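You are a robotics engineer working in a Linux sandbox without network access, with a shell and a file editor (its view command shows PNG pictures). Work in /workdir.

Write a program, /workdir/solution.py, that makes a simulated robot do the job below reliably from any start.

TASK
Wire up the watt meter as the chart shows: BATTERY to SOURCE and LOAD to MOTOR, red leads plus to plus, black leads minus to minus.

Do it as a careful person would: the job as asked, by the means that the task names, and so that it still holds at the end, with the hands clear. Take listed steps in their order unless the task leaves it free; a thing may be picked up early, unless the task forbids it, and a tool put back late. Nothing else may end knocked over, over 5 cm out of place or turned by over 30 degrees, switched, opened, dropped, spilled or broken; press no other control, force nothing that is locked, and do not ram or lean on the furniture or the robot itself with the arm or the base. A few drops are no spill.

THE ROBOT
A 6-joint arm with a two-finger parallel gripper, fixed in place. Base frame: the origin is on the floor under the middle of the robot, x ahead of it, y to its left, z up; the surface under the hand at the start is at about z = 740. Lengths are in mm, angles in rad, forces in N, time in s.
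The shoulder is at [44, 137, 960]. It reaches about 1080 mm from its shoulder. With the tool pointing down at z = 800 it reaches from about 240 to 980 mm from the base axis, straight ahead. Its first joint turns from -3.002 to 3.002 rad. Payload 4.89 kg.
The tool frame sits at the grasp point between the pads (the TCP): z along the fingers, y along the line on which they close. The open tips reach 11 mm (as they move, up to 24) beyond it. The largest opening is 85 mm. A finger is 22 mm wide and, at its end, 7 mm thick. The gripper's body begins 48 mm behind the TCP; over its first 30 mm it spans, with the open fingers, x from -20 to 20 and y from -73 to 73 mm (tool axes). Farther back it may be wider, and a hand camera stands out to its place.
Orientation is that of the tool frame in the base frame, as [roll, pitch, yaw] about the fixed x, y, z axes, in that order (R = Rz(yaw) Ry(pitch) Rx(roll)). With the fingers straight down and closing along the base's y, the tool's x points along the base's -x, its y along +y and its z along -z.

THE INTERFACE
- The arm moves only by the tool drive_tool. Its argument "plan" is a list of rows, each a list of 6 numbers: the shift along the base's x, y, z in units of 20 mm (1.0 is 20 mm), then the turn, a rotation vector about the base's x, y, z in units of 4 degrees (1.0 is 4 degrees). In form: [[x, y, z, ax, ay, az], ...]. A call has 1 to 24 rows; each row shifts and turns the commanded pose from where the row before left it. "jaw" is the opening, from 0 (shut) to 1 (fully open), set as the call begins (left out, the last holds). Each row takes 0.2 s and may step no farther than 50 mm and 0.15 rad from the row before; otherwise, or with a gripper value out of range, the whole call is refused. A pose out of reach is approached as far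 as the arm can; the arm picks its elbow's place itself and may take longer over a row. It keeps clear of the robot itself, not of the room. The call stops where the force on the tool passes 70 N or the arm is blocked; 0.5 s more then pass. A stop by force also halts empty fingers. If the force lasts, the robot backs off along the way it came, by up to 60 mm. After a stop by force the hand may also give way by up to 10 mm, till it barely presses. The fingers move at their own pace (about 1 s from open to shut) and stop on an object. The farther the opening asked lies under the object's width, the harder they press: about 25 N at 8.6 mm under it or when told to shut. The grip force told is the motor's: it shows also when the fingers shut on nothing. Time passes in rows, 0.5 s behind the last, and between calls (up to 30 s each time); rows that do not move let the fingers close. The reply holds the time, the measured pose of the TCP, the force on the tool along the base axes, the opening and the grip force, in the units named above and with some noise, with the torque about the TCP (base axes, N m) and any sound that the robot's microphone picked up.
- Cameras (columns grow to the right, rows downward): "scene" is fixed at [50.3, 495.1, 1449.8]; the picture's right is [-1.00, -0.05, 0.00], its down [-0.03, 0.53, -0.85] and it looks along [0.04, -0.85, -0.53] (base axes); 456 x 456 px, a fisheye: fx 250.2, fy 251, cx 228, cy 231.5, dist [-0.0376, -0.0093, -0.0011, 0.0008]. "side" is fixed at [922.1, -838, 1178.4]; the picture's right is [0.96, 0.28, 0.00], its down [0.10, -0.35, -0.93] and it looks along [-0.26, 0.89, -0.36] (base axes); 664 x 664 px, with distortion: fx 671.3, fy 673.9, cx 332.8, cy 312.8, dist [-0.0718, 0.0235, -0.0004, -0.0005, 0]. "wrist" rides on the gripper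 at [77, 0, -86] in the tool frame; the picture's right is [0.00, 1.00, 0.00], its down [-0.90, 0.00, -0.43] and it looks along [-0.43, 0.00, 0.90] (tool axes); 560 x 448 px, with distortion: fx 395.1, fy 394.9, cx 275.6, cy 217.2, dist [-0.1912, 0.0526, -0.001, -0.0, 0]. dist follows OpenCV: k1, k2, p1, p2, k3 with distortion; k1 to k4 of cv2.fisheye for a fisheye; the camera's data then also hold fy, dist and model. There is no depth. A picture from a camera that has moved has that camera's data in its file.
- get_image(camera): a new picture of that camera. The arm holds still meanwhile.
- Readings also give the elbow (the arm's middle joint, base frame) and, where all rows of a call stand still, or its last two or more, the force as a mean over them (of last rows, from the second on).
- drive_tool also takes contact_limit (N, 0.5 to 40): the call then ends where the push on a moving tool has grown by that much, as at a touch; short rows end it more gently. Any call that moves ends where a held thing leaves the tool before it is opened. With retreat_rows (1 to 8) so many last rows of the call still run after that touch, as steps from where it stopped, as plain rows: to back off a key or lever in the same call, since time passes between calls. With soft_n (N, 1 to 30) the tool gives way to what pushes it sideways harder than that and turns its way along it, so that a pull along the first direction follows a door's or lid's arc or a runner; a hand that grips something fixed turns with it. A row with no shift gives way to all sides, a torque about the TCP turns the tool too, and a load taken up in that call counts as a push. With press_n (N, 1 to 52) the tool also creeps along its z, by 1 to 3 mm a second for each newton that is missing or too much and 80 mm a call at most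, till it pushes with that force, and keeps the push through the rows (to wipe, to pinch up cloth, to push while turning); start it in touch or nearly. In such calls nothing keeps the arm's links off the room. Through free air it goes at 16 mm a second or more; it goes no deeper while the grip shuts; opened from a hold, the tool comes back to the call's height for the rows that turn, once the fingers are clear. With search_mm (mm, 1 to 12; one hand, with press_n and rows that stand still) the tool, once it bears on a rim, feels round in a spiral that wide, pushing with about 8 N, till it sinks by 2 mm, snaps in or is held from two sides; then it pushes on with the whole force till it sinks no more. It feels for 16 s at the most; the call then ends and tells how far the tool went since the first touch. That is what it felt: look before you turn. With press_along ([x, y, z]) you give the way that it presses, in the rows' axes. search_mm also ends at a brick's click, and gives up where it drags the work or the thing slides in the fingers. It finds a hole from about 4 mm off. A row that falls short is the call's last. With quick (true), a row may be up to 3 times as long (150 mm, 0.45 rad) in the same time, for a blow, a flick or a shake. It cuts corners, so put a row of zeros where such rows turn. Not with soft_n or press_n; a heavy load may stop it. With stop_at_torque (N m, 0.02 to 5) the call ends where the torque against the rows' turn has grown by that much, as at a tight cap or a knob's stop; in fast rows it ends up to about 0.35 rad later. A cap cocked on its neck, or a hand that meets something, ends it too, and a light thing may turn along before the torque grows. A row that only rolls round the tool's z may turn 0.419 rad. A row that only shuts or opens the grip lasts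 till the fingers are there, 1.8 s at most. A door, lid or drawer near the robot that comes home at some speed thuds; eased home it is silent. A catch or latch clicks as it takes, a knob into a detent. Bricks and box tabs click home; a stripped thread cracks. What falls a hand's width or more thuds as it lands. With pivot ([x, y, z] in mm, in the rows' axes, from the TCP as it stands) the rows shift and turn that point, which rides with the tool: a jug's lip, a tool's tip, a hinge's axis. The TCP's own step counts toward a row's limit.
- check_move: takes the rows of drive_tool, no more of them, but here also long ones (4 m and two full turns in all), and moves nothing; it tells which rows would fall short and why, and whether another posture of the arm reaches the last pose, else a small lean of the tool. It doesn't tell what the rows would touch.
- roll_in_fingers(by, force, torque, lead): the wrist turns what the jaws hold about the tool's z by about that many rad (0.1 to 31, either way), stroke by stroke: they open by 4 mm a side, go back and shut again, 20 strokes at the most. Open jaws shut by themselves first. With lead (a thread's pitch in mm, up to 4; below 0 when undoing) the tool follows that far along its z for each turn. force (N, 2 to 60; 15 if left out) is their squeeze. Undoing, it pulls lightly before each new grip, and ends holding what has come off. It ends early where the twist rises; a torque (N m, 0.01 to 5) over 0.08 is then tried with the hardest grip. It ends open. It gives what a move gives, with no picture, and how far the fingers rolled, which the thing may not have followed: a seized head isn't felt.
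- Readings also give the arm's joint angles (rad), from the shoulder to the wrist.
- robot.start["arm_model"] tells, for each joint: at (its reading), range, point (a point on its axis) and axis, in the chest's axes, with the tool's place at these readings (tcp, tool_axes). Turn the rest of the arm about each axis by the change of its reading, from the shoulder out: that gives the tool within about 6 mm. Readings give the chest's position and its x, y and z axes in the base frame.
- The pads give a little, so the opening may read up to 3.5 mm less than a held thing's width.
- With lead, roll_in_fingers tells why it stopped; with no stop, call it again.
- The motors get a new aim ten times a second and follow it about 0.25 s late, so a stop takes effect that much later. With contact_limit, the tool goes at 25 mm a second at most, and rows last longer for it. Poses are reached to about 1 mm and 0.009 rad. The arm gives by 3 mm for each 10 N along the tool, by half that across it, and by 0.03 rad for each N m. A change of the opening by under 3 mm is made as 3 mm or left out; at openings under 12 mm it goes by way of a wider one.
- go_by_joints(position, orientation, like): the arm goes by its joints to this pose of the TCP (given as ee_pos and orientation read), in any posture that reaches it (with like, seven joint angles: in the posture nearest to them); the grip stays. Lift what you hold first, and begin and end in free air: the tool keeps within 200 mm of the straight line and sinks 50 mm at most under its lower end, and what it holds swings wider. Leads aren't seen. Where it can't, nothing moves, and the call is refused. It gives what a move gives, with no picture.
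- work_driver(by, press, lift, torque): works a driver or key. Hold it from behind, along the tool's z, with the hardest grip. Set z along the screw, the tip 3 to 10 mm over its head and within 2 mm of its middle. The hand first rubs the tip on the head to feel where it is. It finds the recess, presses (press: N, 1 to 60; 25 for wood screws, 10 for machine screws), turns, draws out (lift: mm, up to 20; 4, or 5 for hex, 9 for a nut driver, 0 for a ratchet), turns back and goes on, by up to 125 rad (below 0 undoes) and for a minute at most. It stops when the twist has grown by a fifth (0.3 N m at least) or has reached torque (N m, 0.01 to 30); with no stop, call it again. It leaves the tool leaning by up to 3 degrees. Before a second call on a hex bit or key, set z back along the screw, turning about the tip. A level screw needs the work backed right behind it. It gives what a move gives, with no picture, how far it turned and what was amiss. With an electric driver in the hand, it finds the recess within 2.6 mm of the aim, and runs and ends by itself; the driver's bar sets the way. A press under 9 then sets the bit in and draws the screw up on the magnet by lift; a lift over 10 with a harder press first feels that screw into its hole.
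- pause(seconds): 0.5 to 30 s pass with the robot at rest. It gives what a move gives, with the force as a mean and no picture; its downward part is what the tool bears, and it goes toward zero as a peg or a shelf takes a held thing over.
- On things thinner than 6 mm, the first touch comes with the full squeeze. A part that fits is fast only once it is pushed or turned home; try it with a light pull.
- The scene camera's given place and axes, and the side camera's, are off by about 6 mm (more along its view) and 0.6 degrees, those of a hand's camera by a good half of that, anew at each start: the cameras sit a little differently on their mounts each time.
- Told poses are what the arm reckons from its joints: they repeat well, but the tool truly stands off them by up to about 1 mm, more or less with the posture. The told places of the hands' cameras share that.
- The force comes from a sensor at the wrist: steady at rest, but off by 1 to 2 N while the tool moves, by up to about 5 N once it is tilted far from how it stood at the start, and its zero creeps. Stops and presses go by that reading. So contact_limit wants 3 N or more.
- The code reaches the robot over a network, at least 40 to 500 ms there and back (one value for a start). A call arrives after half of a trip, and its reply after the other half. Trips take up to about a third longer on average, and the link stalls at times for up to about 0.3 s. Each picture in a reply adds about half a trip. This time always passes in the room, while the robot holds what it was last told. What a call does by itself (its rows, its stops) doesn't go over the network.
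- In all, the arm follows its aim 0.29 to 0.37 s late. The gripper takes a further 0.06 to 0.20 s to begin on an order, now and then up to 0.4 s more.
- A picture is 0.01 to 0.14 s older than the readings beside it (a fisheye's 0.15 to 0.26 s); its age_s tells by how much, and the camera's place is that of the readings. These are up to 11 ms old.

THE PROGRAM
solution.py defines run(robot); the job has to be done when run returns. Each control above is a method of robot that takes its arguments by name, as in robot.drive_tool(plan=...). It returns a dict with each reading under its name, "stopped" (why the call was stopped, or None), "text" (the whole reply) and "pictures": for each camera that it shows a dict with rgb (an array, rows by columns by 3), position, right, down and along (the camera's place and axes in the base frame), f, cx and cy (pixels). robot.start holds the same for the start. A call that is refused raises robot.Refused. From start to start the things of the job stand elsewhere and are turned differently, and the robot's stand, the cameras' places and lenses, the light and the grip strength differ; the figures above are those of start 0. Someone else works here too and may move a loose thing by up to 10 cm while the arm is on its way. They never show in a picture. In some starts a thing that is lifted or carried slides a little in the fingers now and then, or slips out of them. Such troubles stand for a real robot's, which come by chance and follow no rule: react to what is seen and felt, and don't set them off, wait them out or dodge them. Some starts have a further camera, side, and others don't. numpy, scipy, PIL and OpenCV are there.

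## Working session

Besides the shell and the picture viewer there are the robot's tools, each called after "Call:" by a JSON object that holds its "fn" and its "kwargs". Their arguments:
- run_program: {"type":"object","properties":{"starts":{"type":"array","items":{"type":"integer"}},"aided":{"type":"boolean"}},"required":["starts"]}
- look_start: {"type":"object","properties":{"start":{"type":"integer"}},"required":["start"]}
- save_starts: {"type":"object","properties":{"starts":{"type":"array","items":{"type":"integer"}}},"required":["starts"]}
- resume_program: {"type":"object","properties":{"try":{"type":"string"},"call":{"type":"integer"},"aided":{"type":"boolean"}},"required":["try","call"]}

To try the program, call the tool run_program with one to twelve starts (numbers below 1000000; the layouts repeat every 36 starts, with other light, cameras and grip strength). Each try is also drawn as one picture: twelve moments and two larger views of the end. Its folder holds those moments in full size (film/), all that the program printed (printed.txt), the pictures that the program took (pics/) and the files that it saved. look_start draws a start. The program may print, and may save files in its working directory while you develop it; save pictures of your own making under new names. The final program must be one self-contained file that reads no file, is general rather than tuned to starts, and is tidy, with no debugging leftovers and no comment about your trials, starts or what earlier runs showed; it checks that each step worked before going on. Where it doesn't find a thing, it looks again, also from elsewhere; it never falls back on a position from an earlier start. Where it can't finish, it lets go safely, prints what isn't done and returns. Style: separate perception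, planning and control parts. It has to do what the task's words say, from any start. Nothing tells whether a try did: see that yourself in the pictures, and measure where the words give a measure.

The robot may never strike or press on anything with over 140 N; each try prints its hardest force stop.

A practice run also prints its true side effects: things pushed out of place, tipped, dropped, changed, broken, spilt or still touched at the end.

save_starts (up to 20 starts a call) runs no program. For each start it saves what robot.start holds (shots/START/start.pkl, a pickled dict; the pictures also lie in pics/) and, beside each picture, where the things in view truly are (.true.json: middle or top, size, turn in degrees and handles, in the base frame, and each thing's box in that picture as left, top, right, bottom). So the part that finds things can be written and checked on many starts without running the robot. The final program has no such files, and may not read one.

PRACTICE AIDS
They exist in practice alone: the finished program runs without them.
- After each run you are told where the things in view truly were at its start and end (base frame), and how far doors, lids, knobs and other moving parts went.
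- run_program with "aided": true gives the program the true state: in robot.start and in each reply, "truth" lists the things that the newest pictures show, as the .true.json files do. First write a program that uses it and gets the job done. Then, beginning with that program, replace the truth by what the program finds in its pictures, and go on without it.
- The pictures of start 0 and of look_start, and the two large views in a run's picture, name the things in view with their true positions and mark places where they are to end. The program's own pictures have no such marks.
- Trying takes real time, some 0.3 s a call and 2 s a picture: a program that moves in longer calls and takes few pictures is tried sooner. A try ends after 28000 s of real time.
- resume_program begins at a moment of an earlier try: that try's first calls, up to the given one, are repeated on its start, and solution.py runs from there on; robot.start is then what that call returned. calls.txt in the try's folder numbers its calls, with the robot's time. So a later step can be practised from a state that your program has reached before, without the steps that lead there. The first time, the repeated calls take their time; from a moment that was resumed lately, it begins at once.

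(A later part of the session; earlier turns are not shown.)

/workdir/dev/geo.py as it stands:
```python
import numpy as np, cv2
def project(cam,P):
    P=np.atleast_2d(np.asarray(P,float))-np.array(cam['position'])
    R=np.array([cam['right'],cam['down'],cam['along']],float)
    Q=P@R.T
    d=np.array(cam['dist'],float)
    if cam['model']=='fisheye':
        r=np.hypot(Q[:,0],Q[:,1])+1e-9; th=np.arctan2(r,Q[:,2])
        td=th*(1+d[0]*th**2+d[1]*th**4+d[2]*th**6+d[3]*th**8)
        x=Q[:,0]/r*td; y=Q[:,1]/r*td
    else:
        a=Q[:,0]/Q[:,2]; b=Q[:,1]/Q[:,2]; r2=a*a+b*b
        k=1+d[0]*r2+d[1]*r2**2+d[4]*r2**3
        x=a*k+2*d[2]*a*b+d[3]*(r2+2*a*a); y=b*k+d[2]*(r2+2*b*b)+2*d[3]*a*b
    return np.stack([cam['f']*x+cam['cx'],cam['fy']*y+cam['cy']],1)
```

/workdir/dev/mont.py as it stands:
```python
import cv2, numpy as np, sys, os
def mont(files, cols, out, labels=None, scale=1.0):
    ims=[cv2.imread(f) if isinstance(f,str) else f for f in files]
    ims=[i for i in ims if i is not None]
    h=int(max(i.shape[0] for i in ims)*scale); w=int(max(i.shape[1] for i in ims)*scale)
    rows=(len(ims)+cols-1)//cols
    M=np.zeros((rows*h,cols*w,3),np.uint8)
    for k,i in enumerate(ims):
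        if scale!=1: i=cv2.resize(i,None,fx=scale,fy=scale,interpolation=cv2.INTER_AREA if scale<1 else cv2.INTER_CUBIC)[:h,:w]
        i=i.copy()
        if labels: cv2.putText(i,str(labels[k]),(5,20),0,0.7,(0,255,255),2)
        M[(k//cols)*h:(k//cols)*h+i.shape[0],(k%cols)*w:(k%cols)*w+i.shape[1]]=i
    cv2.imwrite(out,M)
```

View /workdir/view/side0.png

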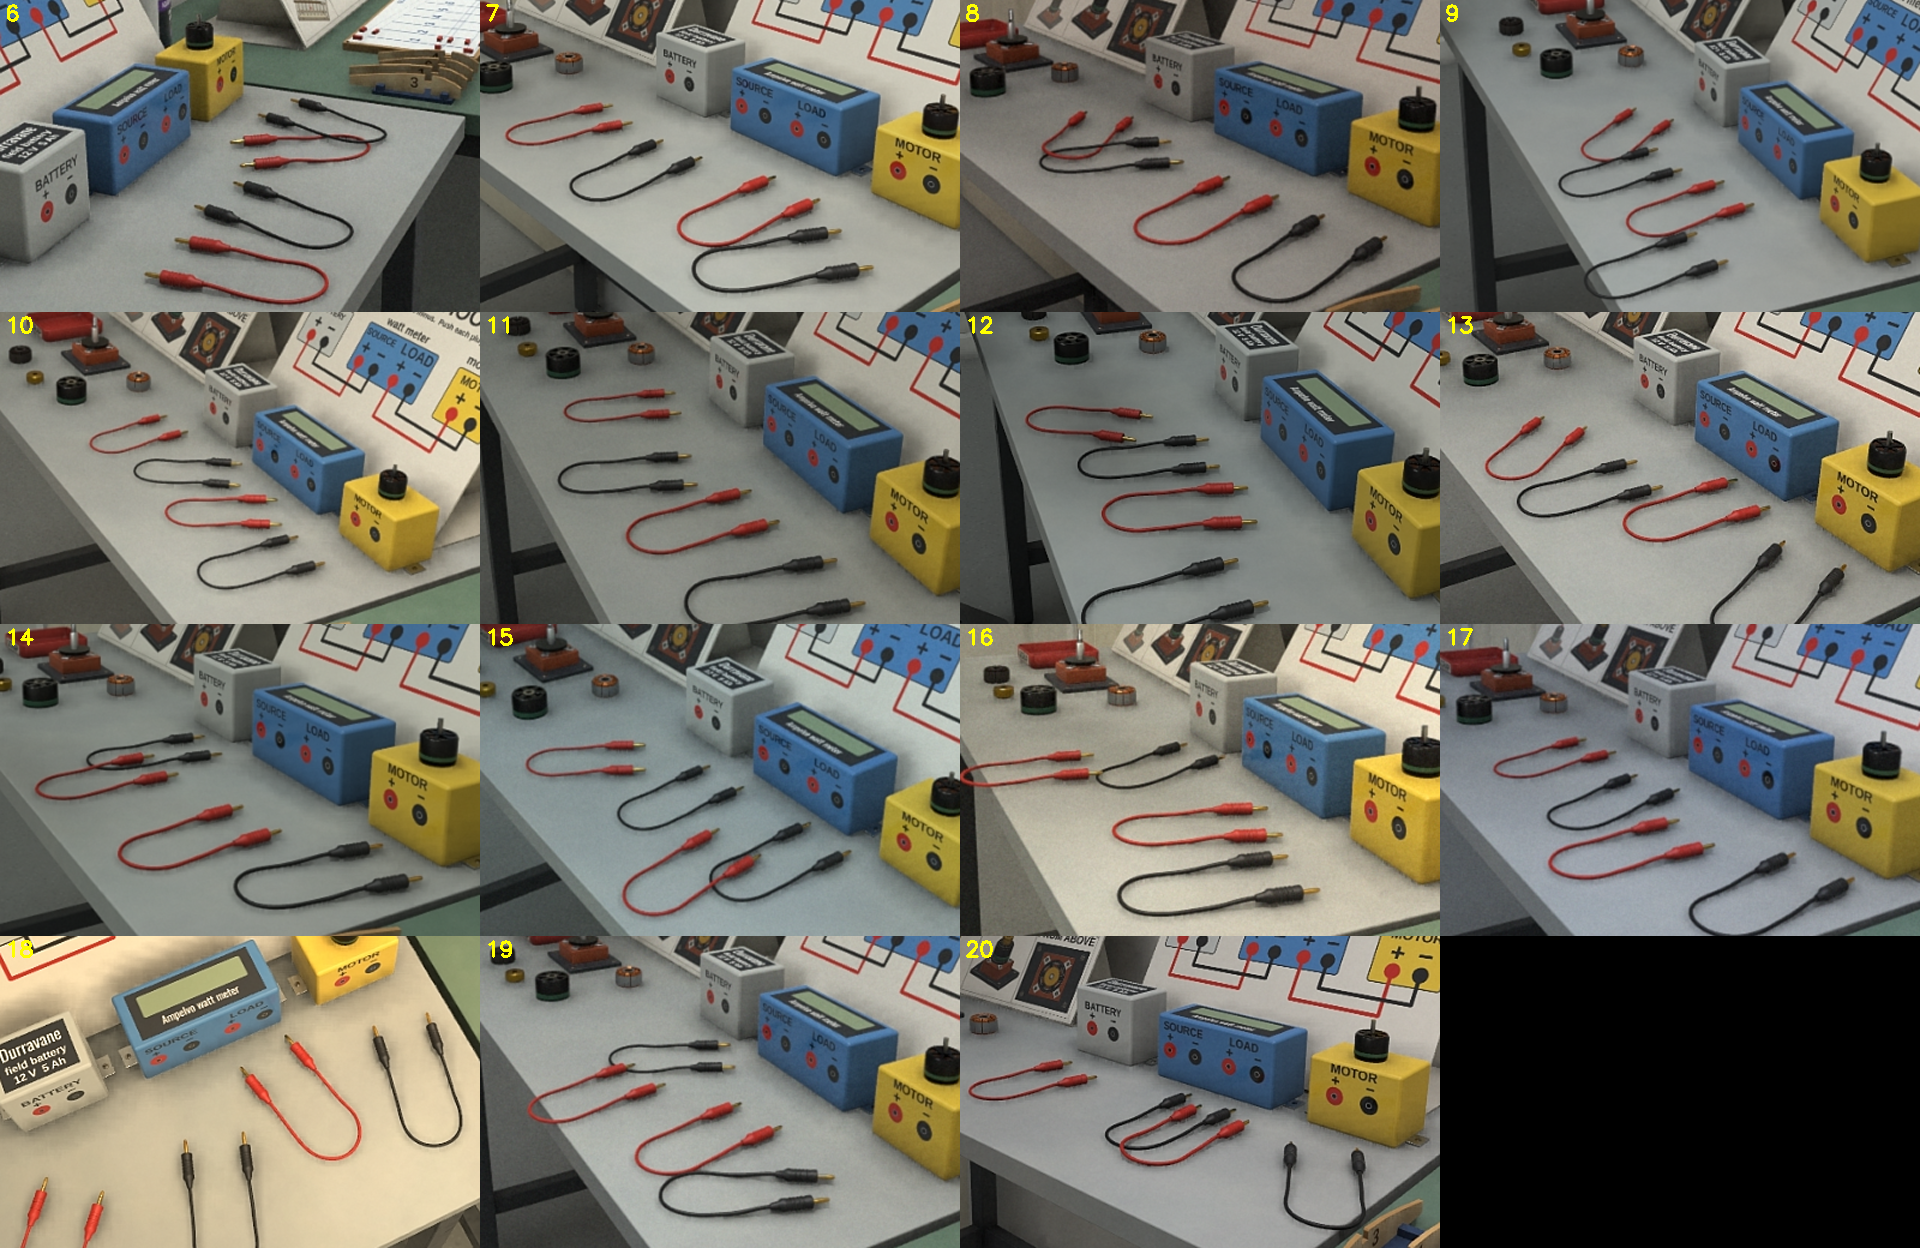

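View /workdir/view/side1.png

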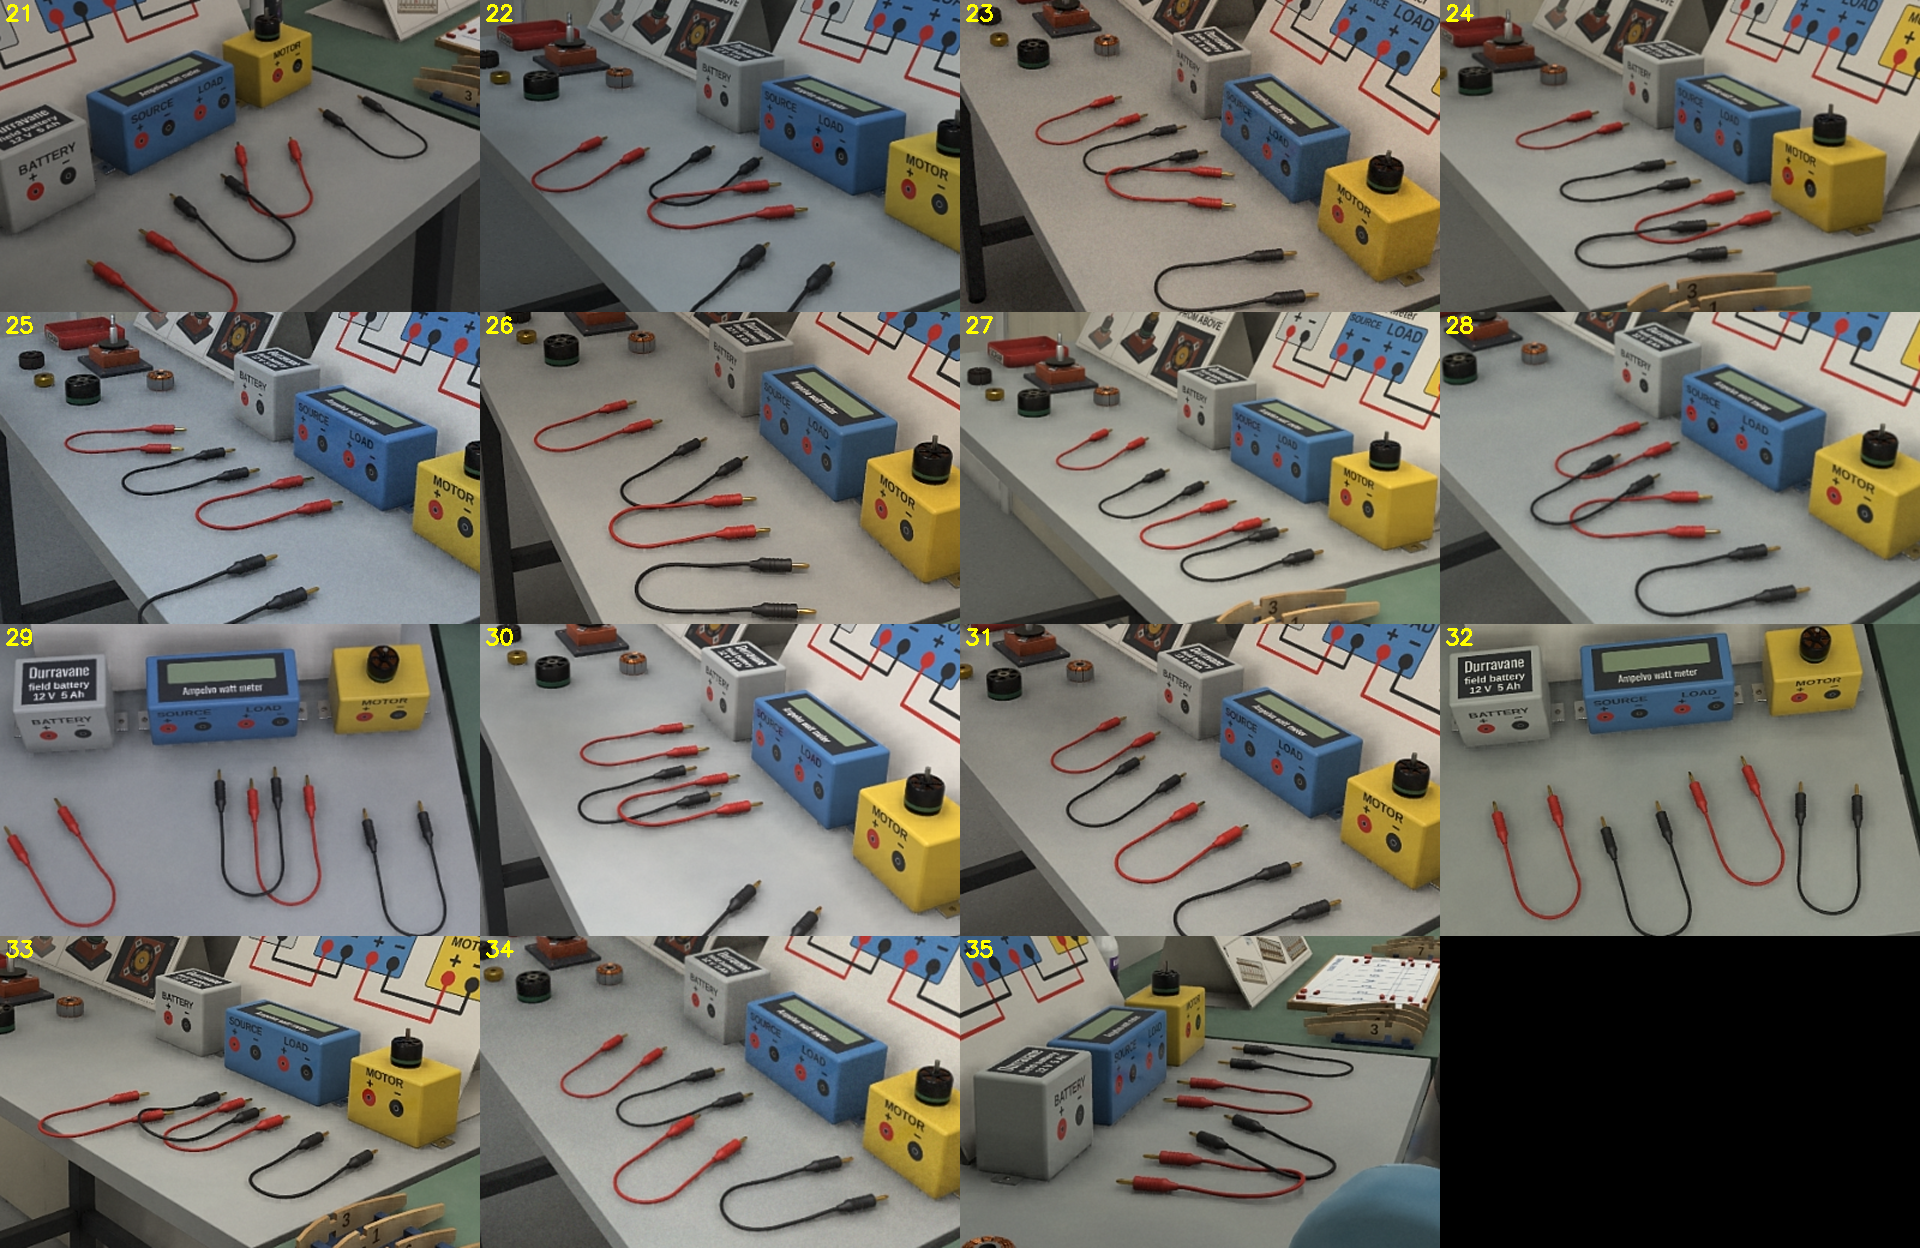

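```bash
cd /workdir; python3 - <<'E'
import json,glob,collections
c=collections.Counter()
for f in glob.glob('shots/*/pics/000_scene.true.json'):
    for t in json.load(open(f))['things']:
        c[t['name']]+=1
        if not any(k in t['name'] for k in ['lead','plug','stator','bell','nut','leaflet']): print(f,t)
print(c)
E
cat > solution.py <<'E'
import numpy as np, pickle, time
from scipy.spatial.transform import Rotation as Rot
R0=np.diag([-1.,1,-1])
def ori(yaw,tilt=0): return Rot.from_euler('z',yaw,degrees=True).as_matrix()@Rot.from_euler('y',-tilt,degrees=True).as_matrix()@R0
class Arm:
    def __init__(s,robot):
        s.r=robot; s.last=robot.start
    @property
    def p(s): return np.array(s.last['ee_pos'],float)
    @property
    def R(s): return Rot.from_euler('xyz',s.last['orientation']).as_matrix()
    def move(s,p,R,step=40,**kw):
        d=np.array(p)-s.p; w=Rot.from_matrix(R@s.R.T).as_rotvec()
        n=int(max(1,np.ceil(np.linalg.norm(d)/step),np.ceil(np.linalg.norm(w)/0.12)))
        rows=[list(d/n/20)+list(np.degrees(w)/n/4)]*n
        for i in range(0,n,24):
            t=time.time()
            s.last=s.r.drive_tool(plan=rows[i:i+24],**kw)
        print('move',np.round(p,1),'->',s.last['ee_pos'],'err',np.round(s.p-p,1),np.round(Rot.from_matrix(R@s.R.T).as_rotvec(),4),s.last['stopped'],list(s.last['pictures']),s.last['t'],round(time.time()-t,2))
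def run(robot):
    a=Arm(robot); shots=[]
    print([m for m in dir(robot) if not m.startswith('_')])
    def snap(c='wrist'):
        t=time.time()
        r=robot.get_image(camera=c); shots.append(r); print('snap',list(r),round(time.time()-t,2))
        return r
    n=np.array([.7071,.7071,0]); u=np.array([.7071,-.7071,0]); z=np.array([0,0,1.])
    o=np.array([760,-60,740.])
    a.move(o+z*330,ori(45,0)); print(a.last['text']); print(snap()['text'])
    for du in (-130,0,130):
        a.move(o+z*200+u*du,ori(45,0)); snap()
    for du in (150,20,-30,-140):
        a.move(o+z*100+u*du+n*30,ori(45,20)); snap()
    for jaw in (0.5,0.3,0.14,0.0):
        a.move(o+z*100+u*du+n*30,ori(45,20),jaw=jaw); a.last=robot.pause(seconds=1); print(a.last['grip_width'],a.last['grasp_force']); snap()
    snap('side')
    print(robot.check_move(plan=[[30,0,0,0,0,0]]))
    pickle.dump(shots,open('shots.pkl','wb'))
E
```

```text
shots/8/pics/000_scene.true.json {'name': 'wiring chart', 'centre': [957.0, 24.0, 873.0], 'size': [420.0, 193.0, 265.0], 'yaw': -45.0, 'tilt': 0, 'foot_top_z': [740.0, 1005.0], 'box': [342, 232, 419, 369]}
shots/26/pics/000_scene.true.json {'name': 'wiring chart', 'centre': [887.0, 95.0, 873.0], 'size': [420.0, 193.0, 265.0], 'yaw': -45.0, 'tilt': 0, 'foot_top_z': [740.0, 1005.0], 'box': [53, 240, 158, 335]}
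shots/31/pics/000_scene.true.json {'name': 'wiring chart', 'centre': [560.0, 643.0, 873.0], 'size': [420.0, 193.0, 265.0], 'yaw': 0.0, 'tilt': 0, 'foot_top_z': [740.0, 1005.0]}
shots/16/pics/000_scene.true.json {'name': 'wiring chart', 'centre': [610.0, 644.0, 873.0], 'size': [420.0, 193.0, 265.0], 'yaw': 0.0, 'tilt': 0, 'foot_top_z': [740.0, 1005.0], 'box': [355, 201, 429, 275]}
Counter({'red banana plug': 144, 'black banana plug': 144, 'red test lead': 72, 'black test lead': 72, 'large motor bell': 24, 'copper stator': 22, 'brass nut': 19, 'leaflet': 15, 'burnt stator': 5, 'wiring chart': 4})
```

Call:
{"fn": "run_program", "kwargs": {"starts": [0], "aided": true}}

```text
start 0: the program ran to its end; ended at 38 s after 30 calls; force stops 0; side effects: none; picture: runs/003_start0/film.png
truly, at the start (base frame, mm): red test lead middle [606.0, 17.0, 743.0]; red banana plug middle [635.0, 99.0, 746.0], turned -40.0 degrees; red banana plug middle [681.0, 56.0, 746.0], turned -43.0 degrees; black test lead middle [652.0, -122.0, 749.0]; black banana plug middle [713.0, -74.0, 747.0], turned 144.0 degrees; black banana plug middle [721.0, -98.0, 747.0], turned 92.0 degrees; red test lead middle [733.0, -172.0, 743.0]; red banana plug middle [801.0, -119.0, 746.0], turned -74.0 degrees; red banana plug middle [818.0, -179.0, 746.0], turned -74.0 degrees; black test lead middle [872.0, -286.0, 743.0]; black banana plug middle [890.0, -202.0, 746.0], turned -33.0 degrees; black banana plug middle [942.0, -235.0, 746.0], turned -33.0 degrees; copper stator middle [541.0, 223.0, 751.0], turned -45.0 degrees; large motor bell middle [453.0, 141.0, 756.0], turned -45.0 degrees; brass nut middle [368.0, 184.0, 747.0], turned -45.0 degrees; leaflet middle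 [586.0, 459.0, 873.0], turned -45.0 degrees
truly, at the end (base frame, mm): red test lead middle [606.0, 17.0, 743.0]; red banana plug middle [635.0, 99.0, 746.0], turned -40.0 degrees; red banana plug middle [681.0, 56.0, 746.0], turned -43.0 degrees; black test lead middle [652.0, -122.0, 749.0]; black banana plug middle [713.0, -74.0, 747.0], turned 144.0 degrees; black banana plug middle [721.0, -98.0, 747.0], turned 92.0 degrees; red test lead middle [733.0, -172.0, 743.0]; red banana plug middle [801.0, -119.0, 746.0], turned -74.0 degrees; red banana plug middle [818.0, -179.0, 746.0], turned -74.0 degrees; black test lead middle [872.0, -286.0, 743.0]; black banana plug middle [890.0, -202.0, 746.0], turned -33.0 degrees; black banana plug middle [942.0, -235.0, 746.0], turned -33.0 degrees; copper stator middle [541.0, 223.0, 751.0], turned -45.0 degrees; large motor bell middle [453.0, 141.0, 756.0], turned -45.0 degrees; wiring chart middle [957.0, 95.0, 873.0], turned -45.0 degrees; brass nut middle [368.0, 184.0, 747.0], turned -45.0 degrees
me': 'red test lead', 'centre': [606.0, 17.0, 743.0], 'corners': [[569.0, 3.0, 742.0], [601.0, -25.0, 742.0], [664.0, 38.0, 746.0], [619.0, 80.0, 746.0]], 'top_z': 746.0}, {'name': 'red banana plug', 'centre': [635.0, 99.0, 746.0], 'size': [12.0, 12.0, 52.0], 'yaw': -40.0, 'tilt': 90, 'foot_top_z': [740.0, 752.0]}, {'name': 'red banana plug', 'centre': [681.0, 56.0, 746.0], 'size': [12.0, 12.0, 52.0], 'yaw': -43.0, 'tilt': 90, 'foot_top_z': [740.0, 752.0]}, {'name': 'black test lead', 'centre': [652.0, -122.0, 749.0], 'corners': [[619.0, -152.0, 749.0], [696.0, -100.0, 745.0], [698.0, -94.0, 749.0], [611.0, -121.0, 742.0]], 'top_z': 756.0}, {'name': 'black banana plug', 'centre': [713.0, -74.0, 747.0], 'size': [12.0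, 12.0, 52.0], 'yaw': 144.0, 'tilt': 84, 'foot_top_z': [737.0, 757.0]}, {'name': 'black banana plug', 'centre': [721.0, -98.0, 747.0], 'size': [12.0, 12.0, 52.0], 'yaw': 92.0, 'tilt': 94, 'foot_top_z': [738.0, 756.0]}, {'name': 'red test lead', 'centre': [733.0, -172.0, 743.0], 'corners': [[707.0, -203.0, 742.0], [794.0, -186.0, 746.0], [777.0, -126.0, 746.0], [694.0, -163.0, 742.0]], 'top_z': 746.0}, {'name': 'red banana plug', 'centre': [801.0, -119.0, 746.0], 'size': [12.0, 12.0, 52.0], 'yaw': -74.0, 'tilt': 90, 'foot_top_z': [740.0, 752.0]}, {'name': 'red banana plug', 'centre': [818.0, -179.0, 746.0], 'size': [12.0, 12.0, 52.0], 'yaw': -74.0, 'tilt': 90, 'foot_top_z': [740.0, 752.0]}, {'name': 'black test lead', 'centre': [872.0, -286.0, 743.0], 'corners': [[834.0, -302.0, 742.0], [870.0, -329.0, 742.0], [929.0, -256.0, 746.0], [876.0, -223.0, 746.0]], 'top_z': 746.0}, {'name': 'black banana plug', 'centre': [890.0, -202.0, 746.0], 'size': [12.0, 12.0, 52.0], 'yaw': -33.0, 'tilt': 90, 'foot_top_z': [740.0, 752.0]}, {'name': 'black banana plug', 'centre': [942.0, -235.0, 746.0], 'size': [12.0, 12.0, 52.0], 'yaw': -33.0, 'tilt': 90, 'foot_top_z': [740.0, 752.0]}, {'name': 'copper stator', 'centre': [541.0, 223.0, 751.0], 'size': [41.0, 41.0, 22.0], 'yaw': -45.0, 'tilt': 0, 'foot_top_z': [740.0, 762.0]}, {'name': 'large motor bell', 'centre': [453.0, 141.0, 756.0], 'size': [50.0, 50.0, 31.0], 'yaw': -45.0, 'tilt': 0, 'foot_top_z': [740.0, 771.0]}, {'name': 'wiring chart', 'centre': [957.0, 95.0, 873.0], 'size': [420.0, 193.0, 265.0], 'yaw': -45.0, 'tilt': 0, 'foot_top_z': [740.0, 1005.0]}, {'name': 'brass nut', 'centre': [368.0, 184.0, 747.0], 'size': [30.0, 30.0, 15.0], 'yaw': -45.0, 'tilt': 0, 'foot_top_z': [740.0, 755.0]}], 'pictures': {}}
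```

```bash
cd /workdir; ls -la runs/003_start0 runs/003_start0/pics | head -70; cut -c1-420 runs/003_start0/printed.txt; cat runs/003_start0/calls.txt | cut -c1-200 | head -8
```

```text
runs/003_start0:
total 10968
drwxr-xr-x 4 agent agent     4096 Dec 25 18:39 .
drwxr-xr-x 3 agent agent     4096 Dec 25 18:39 ..
-rw-r--r-- 1 agent agent      582 Jan  1  1970 calls.txt
drwxr-xr-x 2 agent agent     4096 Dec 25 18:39 film
-rw-r--r-- 1 agent agent   801516 Jan  1  1970 film.png
drwxr-xr-x 2 agent agent     4096 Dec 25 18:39 pics
-rw-r--r-- 1 agent agent     5500 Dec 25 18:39 printed.txt
-rw-r--r-- 1 agent agent 10394808 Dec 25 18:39 shots.pkl
-rw-r--r-- 1 agent agent     1949 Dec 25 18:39 solution.py

runs/003_start0/pics:
total 5680
drwxr-xr-x 2 agent agent   4096 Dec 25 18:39 .
drwxr-xr-x 4 agent agent   4096 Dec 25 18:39 ..
-rw-r--r-- 1 agent agent    274 Jan  1  1970 000_scene.json
-rw-r--r-- 1 agent agent 268202 Jan  1  1970 000_scene.png
-rw-r--r-- 1 agent agent    276 Jan  1  1970 000_side.json
-rw-r--r-- 1 agent agent 634182 Jan  1  1970 000_side.png
-rw-r--r-- 1 agent agent    268 Jan  1  1970 000_wrist.json
-rw-r--r-- 1 agent agent 356892 Jan  1  1970 000_wrist.png
-rw-r--r-- 1 agent agent    272 Jan  1  1970 002_wrist.json
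-rw-r--r-- 1 agent agent 341512 Jan  1  1970 002_wrist.png
-rw-r--r-- 1 agent agent    271 Jan  1  1970 005_wrist.json
-rw-r--r-- 1 agent agent 323865 Jan  1  1970 005_wrist.png
-rw-r--r-- 1 agent agent    271 Jan  1  1970 007_wrist.json
-rw-r--r-- 1 agent agent 329280 Jan  1  1970 007_wrist.png
-rw-r--r-- 1 agent agent    273 Jan  1  1970 009_wrist.json
-rw-r--r-- 1 agent agent 326389 Jan  1  1970 009_wrist.png
-rw-r--r-- 1 agent agent    272 Jan  1  1970 012_wrist.json
-rw-r--r-- 1 agent agent 322202 Jan  1  1970 012_wrist.png
-rw-r--r-- 1 agent agent    269 Jan  1  1970 014_wrist.json
-rw-r--r-- 1 agent agent 312009 Jan  1  1970 014_wrist.png
-rw-r--r-- 1 agent agent    269 Jan  1  1970 017_wrist.json
-rw-r--r-- 1 agent agent 313938 Jan  1  1970 017_wrist.png
-rw-r--r-- 1 agent agent    271 Jan  1  1970 019_wrist.json
-rw-r--r-- 1 agent agent 310945 Jan  1  1970 019_wrist.png
-rw-r--r-- 1 agent agent    269 Jan  1  1970 023_wrist.json
-rw-r--r-- 1 agent agent 311258 Jan  1  1970 023_wrist.png
-rw-r--r-- 1 agent agent    272 Jan  1  1970 026_wrist.json
-rw-r--r-- 1 agent agent 308339 Jan  1  1970 026_wrist.png
-rw-r--r-- 1 agent agent    269 Jan  1  1970 030_wrist.json
-rw-r--r-- 1 agent agent 305871 Jan  1  1970 030_wrist.png
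-rw-r--r-- 1 agent agent    269 Jan  1  1970 034_wrist.json
-rw-r--r-- 1 agent agent 307958 Jan  1  1970 034_wrist.png
-rw-r--r-- 1 agent agent    276 Jan  1  1970 035_side.json
-rw-r--r-- 1 agent agent 636780 Jan  1  1970 035_side.png
['Refused', 'start']
move [ 760.  -60. 1070.] -> [760.1, -60.6, 1070.8] err [ 0.1 -0.6  0.8] [ 0.0024 -0.0047  0.0018] None [] 2.7 0.49
t: 2.7
ee_pos: [760.1, -60.6, 1070.8]
orientation: [3.14, -0.005, -2.358]
force: [0.5, 0.9, 0.2]
wrist_torque: [-0.11, 0.08, 0.0]
grip_width: 85.3
grasp_force: 0.1
joint angles: [-0.278, 0.489, 0.0, 1.138, 1.623, 1.574, -1.061]
elbow: [254.0, -48.0, 1335.0]
joints allow a turn about the tool's z of: [4.014, -1.92]
chest position: [0.1, -0.1, 959.9]
chest axes: [[1.0, -0.0001, -0.0001], [0.0001, 1.0, 0.0], [0.0001, 0.0, 1.0]]
snap ['stopped', 'text', 'taken', 'truth', 'pictures'] 0.53
taken
move [668.1  31.9 940. ] -> [668.0, 31.9, 939.4] err [-0.1 -0.  -0.6] [0.0026 0.0054 0.0038] None [] 5.4 0.41
snap ['stopped', 'text', 'taken', 'truth', 'pictures'] 0.73
move [760. -60. 940.] -> [759.9, -59.6, 939.5] err [-0.1  0.4 -0.5] [-0.0075 -0.0018 -0.0042] None [] 8.0 0.4
snap ['stopped', 'text', 'taken', 'truth', 'pictures'] 0.51
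move [ 851.9 -151.9  940. ] -> [851.6, -152.7, 940.6] err [-0.3 -0.8  0.6] [ 0.0024 -0.0047 -0.0052] None [] 10.4 0.36
snap ['stopped', 'text', 'taken', 'truth', 'pictures'] 0.5
move [ 887.3 -144.9  840. ] -> [887.1, -144.3, 841.1] err [-0.2  0.6  1.1] [-0.0018  0.001   0.0026] None [] 12.7 0.41
snap ['stopped', 'text', 'taken', 'truth', 'pictures'] 0.46
move [795.4 -52.9 840. ] -> [795.8, -53.4, 839.2] err [ 0.4 -0.5 -0.8] [-0.0011  0.0059  0.005 ] None [] 15.2 0.29
snap ['stopped', 'text', 'taken', 'truth', 'pictures'] 0.5
move [760.  -17.6 840. ] -> [760.3, -17.6, 839.2] err [ 0.3 -0.  -0.8] [ 0.0088 -0.004  -0.004 ] None [] 17.2 0.25
snap ['stopped', 'text', 'taken', 'truth', 'pictures'] 0.57
move [682.2  60.2 840. ] -> [681.9, 60.5, 840.7] err [-0.3  0.3  0.7] [-0.0024  0.0003  0.0033] None [] 19.5 0.28
snap ['stopped', 'text', 'taken', 'truth', 'pictures'] 0.43
move [682.2  60.2 840. ] -> [682.0, 60.1, 839.5] err [-0.2 -0.1 -0.5] [-0.0051 -0.0023  0.0019] None [] 21.3 0.21
42.4 0.0
snap ['stopped', 'text', 'taken', 'truth', 'pictures'] 0.55
move [682.2  60.2 840. ] -> [682.7, 60.1, 840.5] err [ 0.5 -0.1  0.5] [ 0.001   0.0038 -0.004 ] None [] 25.7 0.31
25.2 0.1
snap ['stopped', 'text', 'taken', 'truth', 'pictures'] 0.49
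move [682.2  60.2 840. ] -> [682.0, 60.3, 839.7] err [-0.2  0.1 -0.3] [ 0.001   0.0038 -0.004 ] None [] 30.2 0.3
12.5 0.0
snap ['stopped', 'text', 'taken', 'truth', 'pictures'] 0.49
move [682.2  60.2 840. ] -> [682.2, 60.3, 839.9] err [-0.   0.1 -0.1] [ 0.0011 -0.0032  0.0043] None [] 34.5 0.3
0.0 17.4
snap ['stopped', 'text', 'taken', 'truth', 'pictures'] 0.63
snap ['stopped', 'text', 'taken', 'truth', 'pictures'] 0.7
{'stopped': None, 'text': 'would fall short: row 1 (row 1: joint 3 at its end (1 is at the shoulder); short by 244.0 mm and 0.0 rad; no clear posture reaches the last pose from here)', 'would fall short': 'row 1 (row 1: joint 3 at its end (1 is at the shoulder); short by 244.0 mm and 0.0 rad; no clear posture reaches the last pose from here)', 'truth': [{'name': 'red test lead', 'centre': [606.0, 17.0, 743.0], 'corne
1 2.7 s drive_tool
2 3.1 s get_image
3 5.4 s drive_tool
4 5.8 s get_image
5 8.0 s drive_tool
6 8.3 s get_image
7 10.4 s drive_tool
8 10.8 s get_image
```

```bash
cd /workdir; python3 -c "
import sys,glob; sys.path.insert(0,'dev')
from mont import *
f=sorted(glob.glob('runs/003_start0/pics/*wrist.png'))[1:]
mont(f,3,'view/a.png',[x[-13:-10] for x in f],1.0)
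"
```

```text
(no output)
```

View /workdir/view/a.png

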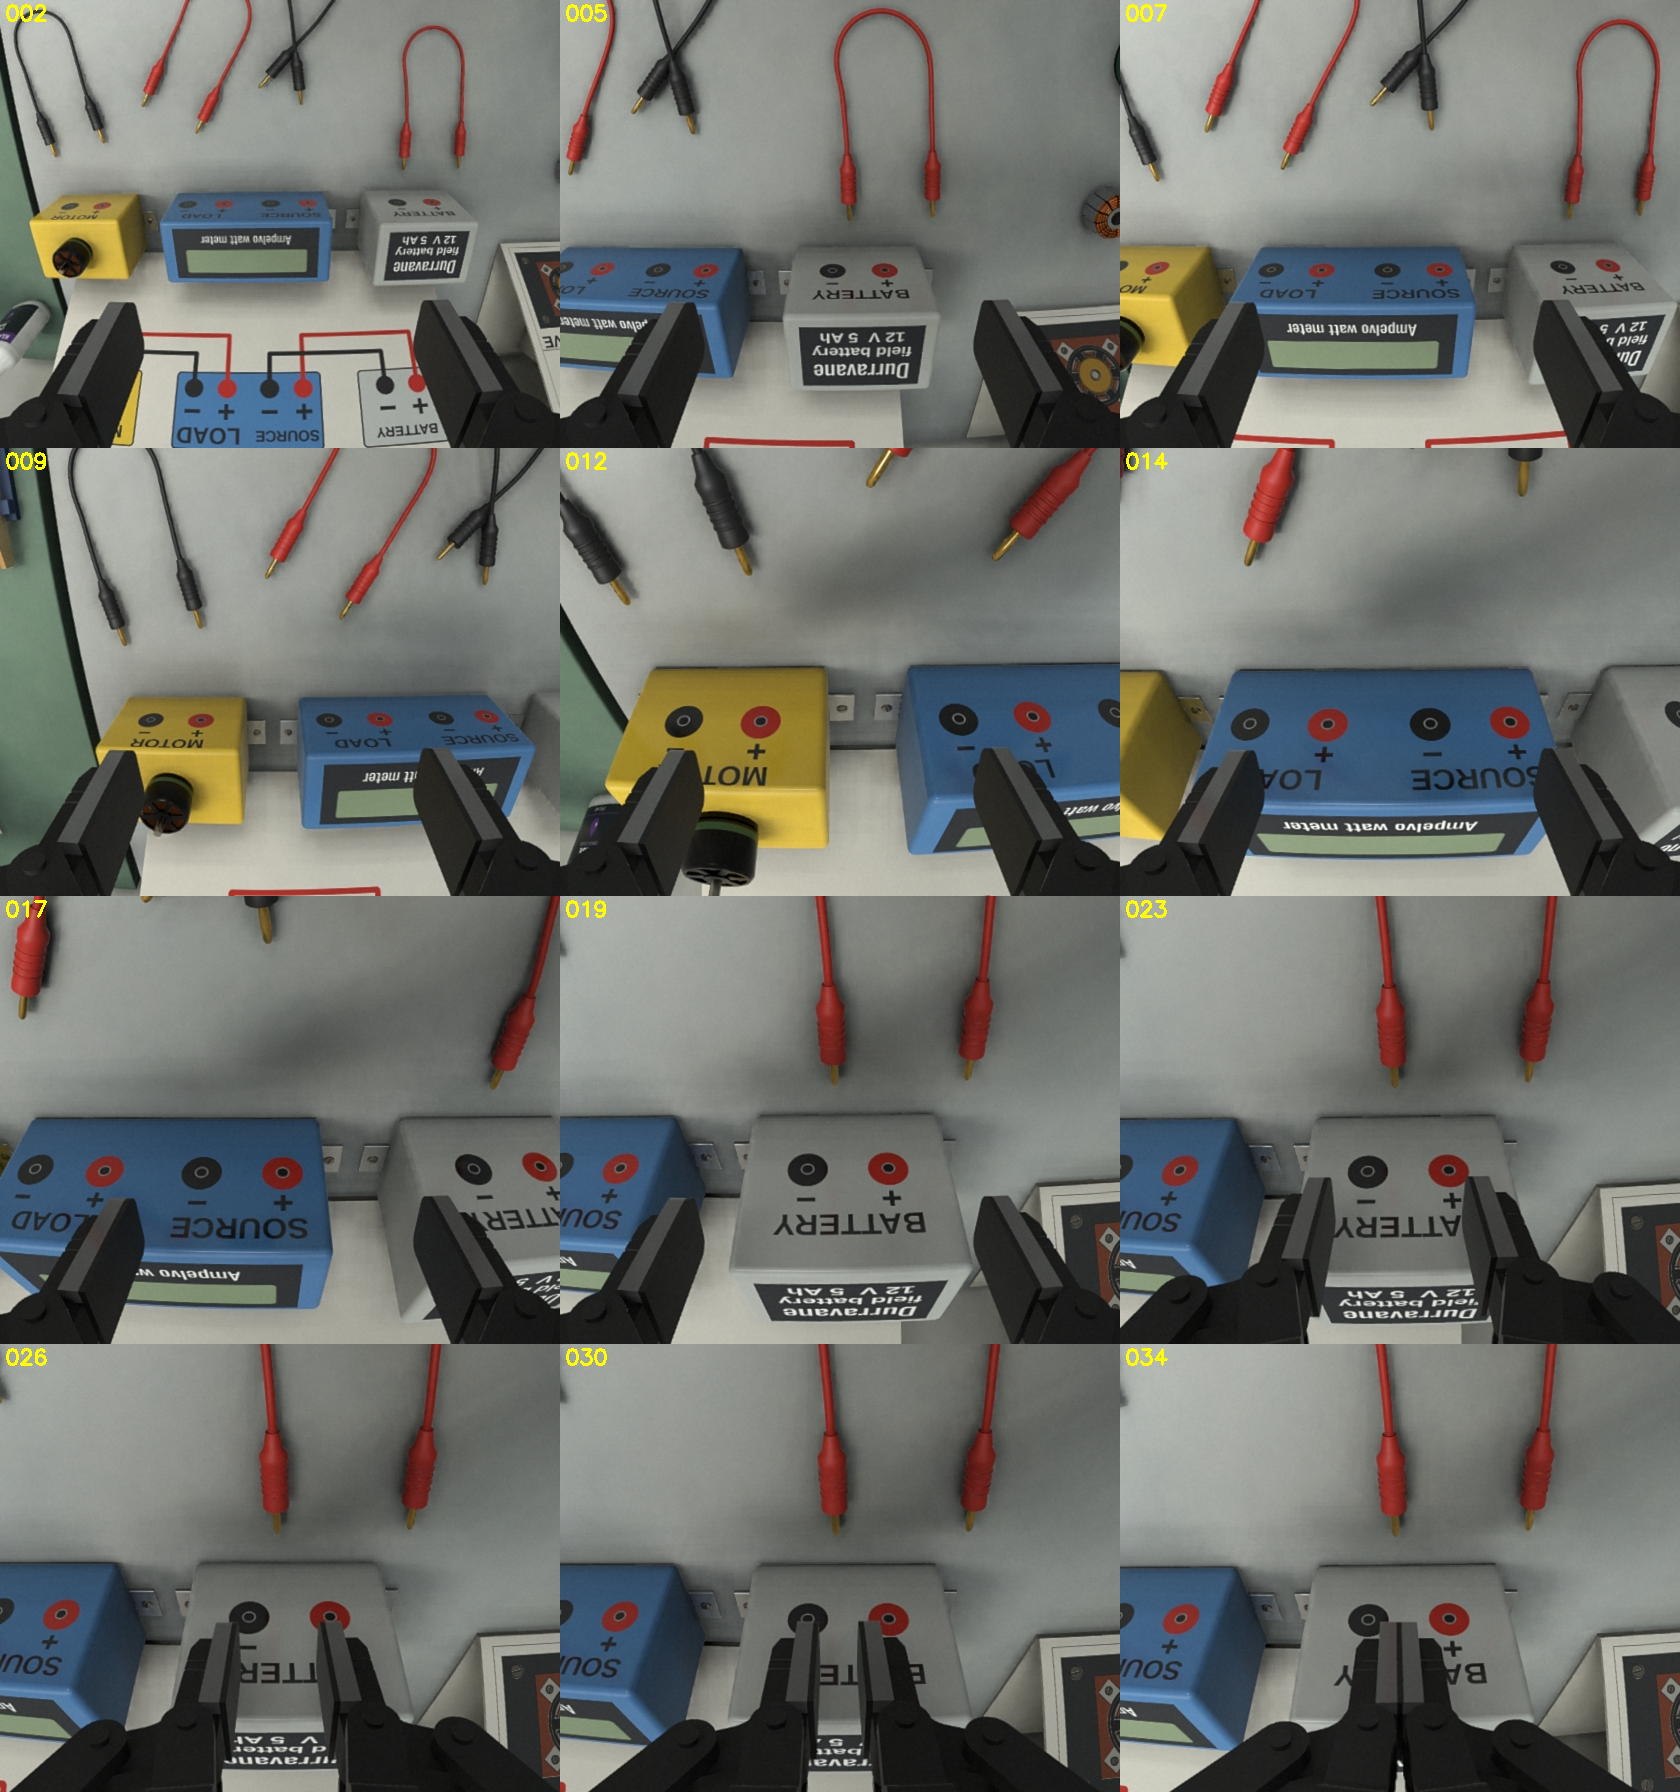

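View /workdir/runs/003_start0/pics/035_side.png

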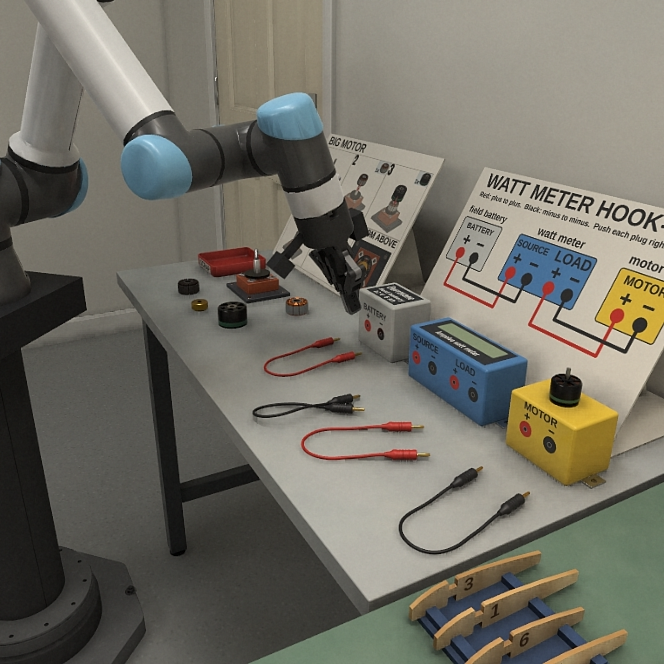

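```bash
cd /workdir; cat >> dev/geo.py <<'E'
import json, glob
def load(f):
    c=json.load(open(f[:-4]+'.json')); c['rgb']=cv2.imread(f)[...,::-1].copy(); return c
def rays(cam,uv):
    K=np.array([[cam['f'],0,cam['cx']],[0,cam['fy'],cam['cy']],[0,0,1]])
    uv=np.asarray(uv,float).reshape(-1,1,2)
    if cam['model']=='fisheye': x=cv2.fisheye.undistortPoints(uv,K,np.array(cam['dist'],float)).reshape(-1,2)
    else: x=cv2.undistortPointsIter(uv,K,np.array(cam['dist'],float),None,None,(3,30,1e-8)).reshape(-1,2)
    R=np.array([cam['right'],cam['down'],cam['along']],float)
    d=np.c_[x,np.ones(len(x))]@R
    return d/np.linalg.norm(d,axis=1)[:,None]
def tri(obs):
    A=np.zeros((3,3));b=np.zeros(3)
    for c,uv in obs:
        d=rays(c,uv)[0]; M=np.eye(3)-np.outer(d,d); A+=M; b+=M@np.array(c['position'])
    return np.linalg.solve(A,b)
def rectify(cam,o,ex,ey,xr,yr,res):
    xs=np.arange(xr[0],xr[1]+1e-6,res); ys=np.arange(yr[0],yr[1]+1e-6,res)
    X,Y=np.meshgrid(xs,ys)
    P=o+X[...,None]*ex+Y[...,None]*ey
    uv=project(cam,P.reshape(-1,3)).reshape(*X.shape,2).astype(np.float32)
    return cv2.remap(cam['rgb'],uv[...,0],uv[...,1],cv2.INTER_CUBIC)
E
cat > dev/t1.py <<'E'
import sys; sys.path.insert(0,'dev')
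from geo import *; from mont import *
C={int(f[-13:-10]):load(f) for f in sorted(glob.glob('runs/003_start0/pics/*wrist.png'))}
S={'B+':[(2,431,202),(5,884-560,270),(19,888-560,1168-896),(17,539,1166-896),(7,1607-1120,266)],
'B-':[(2,397,202),(5,832-560,270),(19,807-560,1169-896),(17,473,1168-896),(7,1563-1120,267)],
'S+':[(2,307,203),(5,705-560,270),(14,1509-1120,721-448),(17,282,1171-896),(19,620-560,1168-896),(7,1438-1120,269)],
'S-':[(2,272,203),(5,656-560,270),(14,1430-1120,723-448),(17,201,1171-896),(7,1387-1120,269)],
'L+':[(2,224,203),(14,1327-1120,724-448),(17,104,1170-896),(12,1032-560,716-448),(9,379,719-448)],
'L-':[(2,190,204),(14,1249-1120,723-448),(17,35,1169-896),(12,958-560,718-448),(9,329,719-448)],
'M+':[(2,101,205),(12,760-560,720-448),(9,201,720-448)],
'M-':[(2,71,206),(12,683-560,720-448),(9,150,720-448)]}
n=np.array([.7071,.7071,0]); u=np.array([.7071,-.7071,0]); z=np.array([0,0,1.])
for k,v in S.items():
    P=tri([(C[i],(a,b)) for i,a,b in v])
    print(k,P.round(1),'u',round(P@u,1),'n',round(P@n,1),[ (project(C[i],P)[0]-(a,b)).round(1).tolist() for i,a,b in v])
    S[k]=P
o=(S['S+']+S['L-'])/2
ims=[rectify(C[i],o,u,-z,(-230,230),(-60,45),0.25)[...,::-1] for i in (12,17,19)]
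o2=o.copy(); o2[2]=746
ims.append(rectify(C[19],np.array([660,80,746.]),n,u,(-60,60),(-50,50),0.2)[...,::-1])
ims[-1]=np.hstack([ims[-1],rectify(C[5],np.array([660,80,746.]),n,u,(-60,60),(-50,50),0.2)[...,::-1],rectify(C[14],np.array([801,-119,746.]),np.array([np.cos(.279),np.sin(.279),0]),np.array([np.sin(.279),-np.cos(.279),0]),(-60,60),(-50,50),0.2)[...,::-1]])
mont(ims,1,'view/a.png')
E
python3 dev/t1.py
```

```text
B+ [699.8 115.8 783.2] u 412.9 n 576.7 [[0.6, -0.8], [0.9, -0.8], [0.4, 0.5], [-3.3, 2.3], [-0.0, -0.4]]
B- [726.5  88.4 783.8] u 451.1 n 576.2 [[0.3, -1.0], [0.6, -0.6], [1.8, 0.6], [-2.1, 2.8], [-0.9, -0.3]]
S+ [793.8  21.6 783.8] u 546.1 n 576.6 [[0.1, -1.6], [0.4, -1.2], [-2.5, 2.8], [-1.2, 2.6], [3.1, -0.3], [0.3, -0.1]]
S- [820.8  -4.7 783.6] u 583.7 n 577.1 [[-1.5, -1.1], [2.6, -1.7], [-1.1, 2.2], [1.2, 2.3], [-0.2, 0.5]]
L+ [854.  -39.4 784.1] u 631.7 n 576.0 [[-0.2, -1.6], [1.2, 0.8], [1.9, 0.7], [-2.7, 2.7], [0.1, -0.9]]
L- [880.8 -65.9 784.2] u 669.4 n 576.2 [[-2.2, -2.1], [3.4, 1.2], [3.1, -0.3], [-0.9, 3.0], [-0.2, -0.2]]
M+ [ 951.2 -131.2  781. ] u 765.3 n 579.8 [[1.2, -0.5], [-0.0, 1.3], [-1.5, -0.0]]
M- [ 980.8 -157.5  778.9] u 804.9 n 582.1 [[-0.7, -0.1], [2.3, -0.5], [-0.5, 0.1]]
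```

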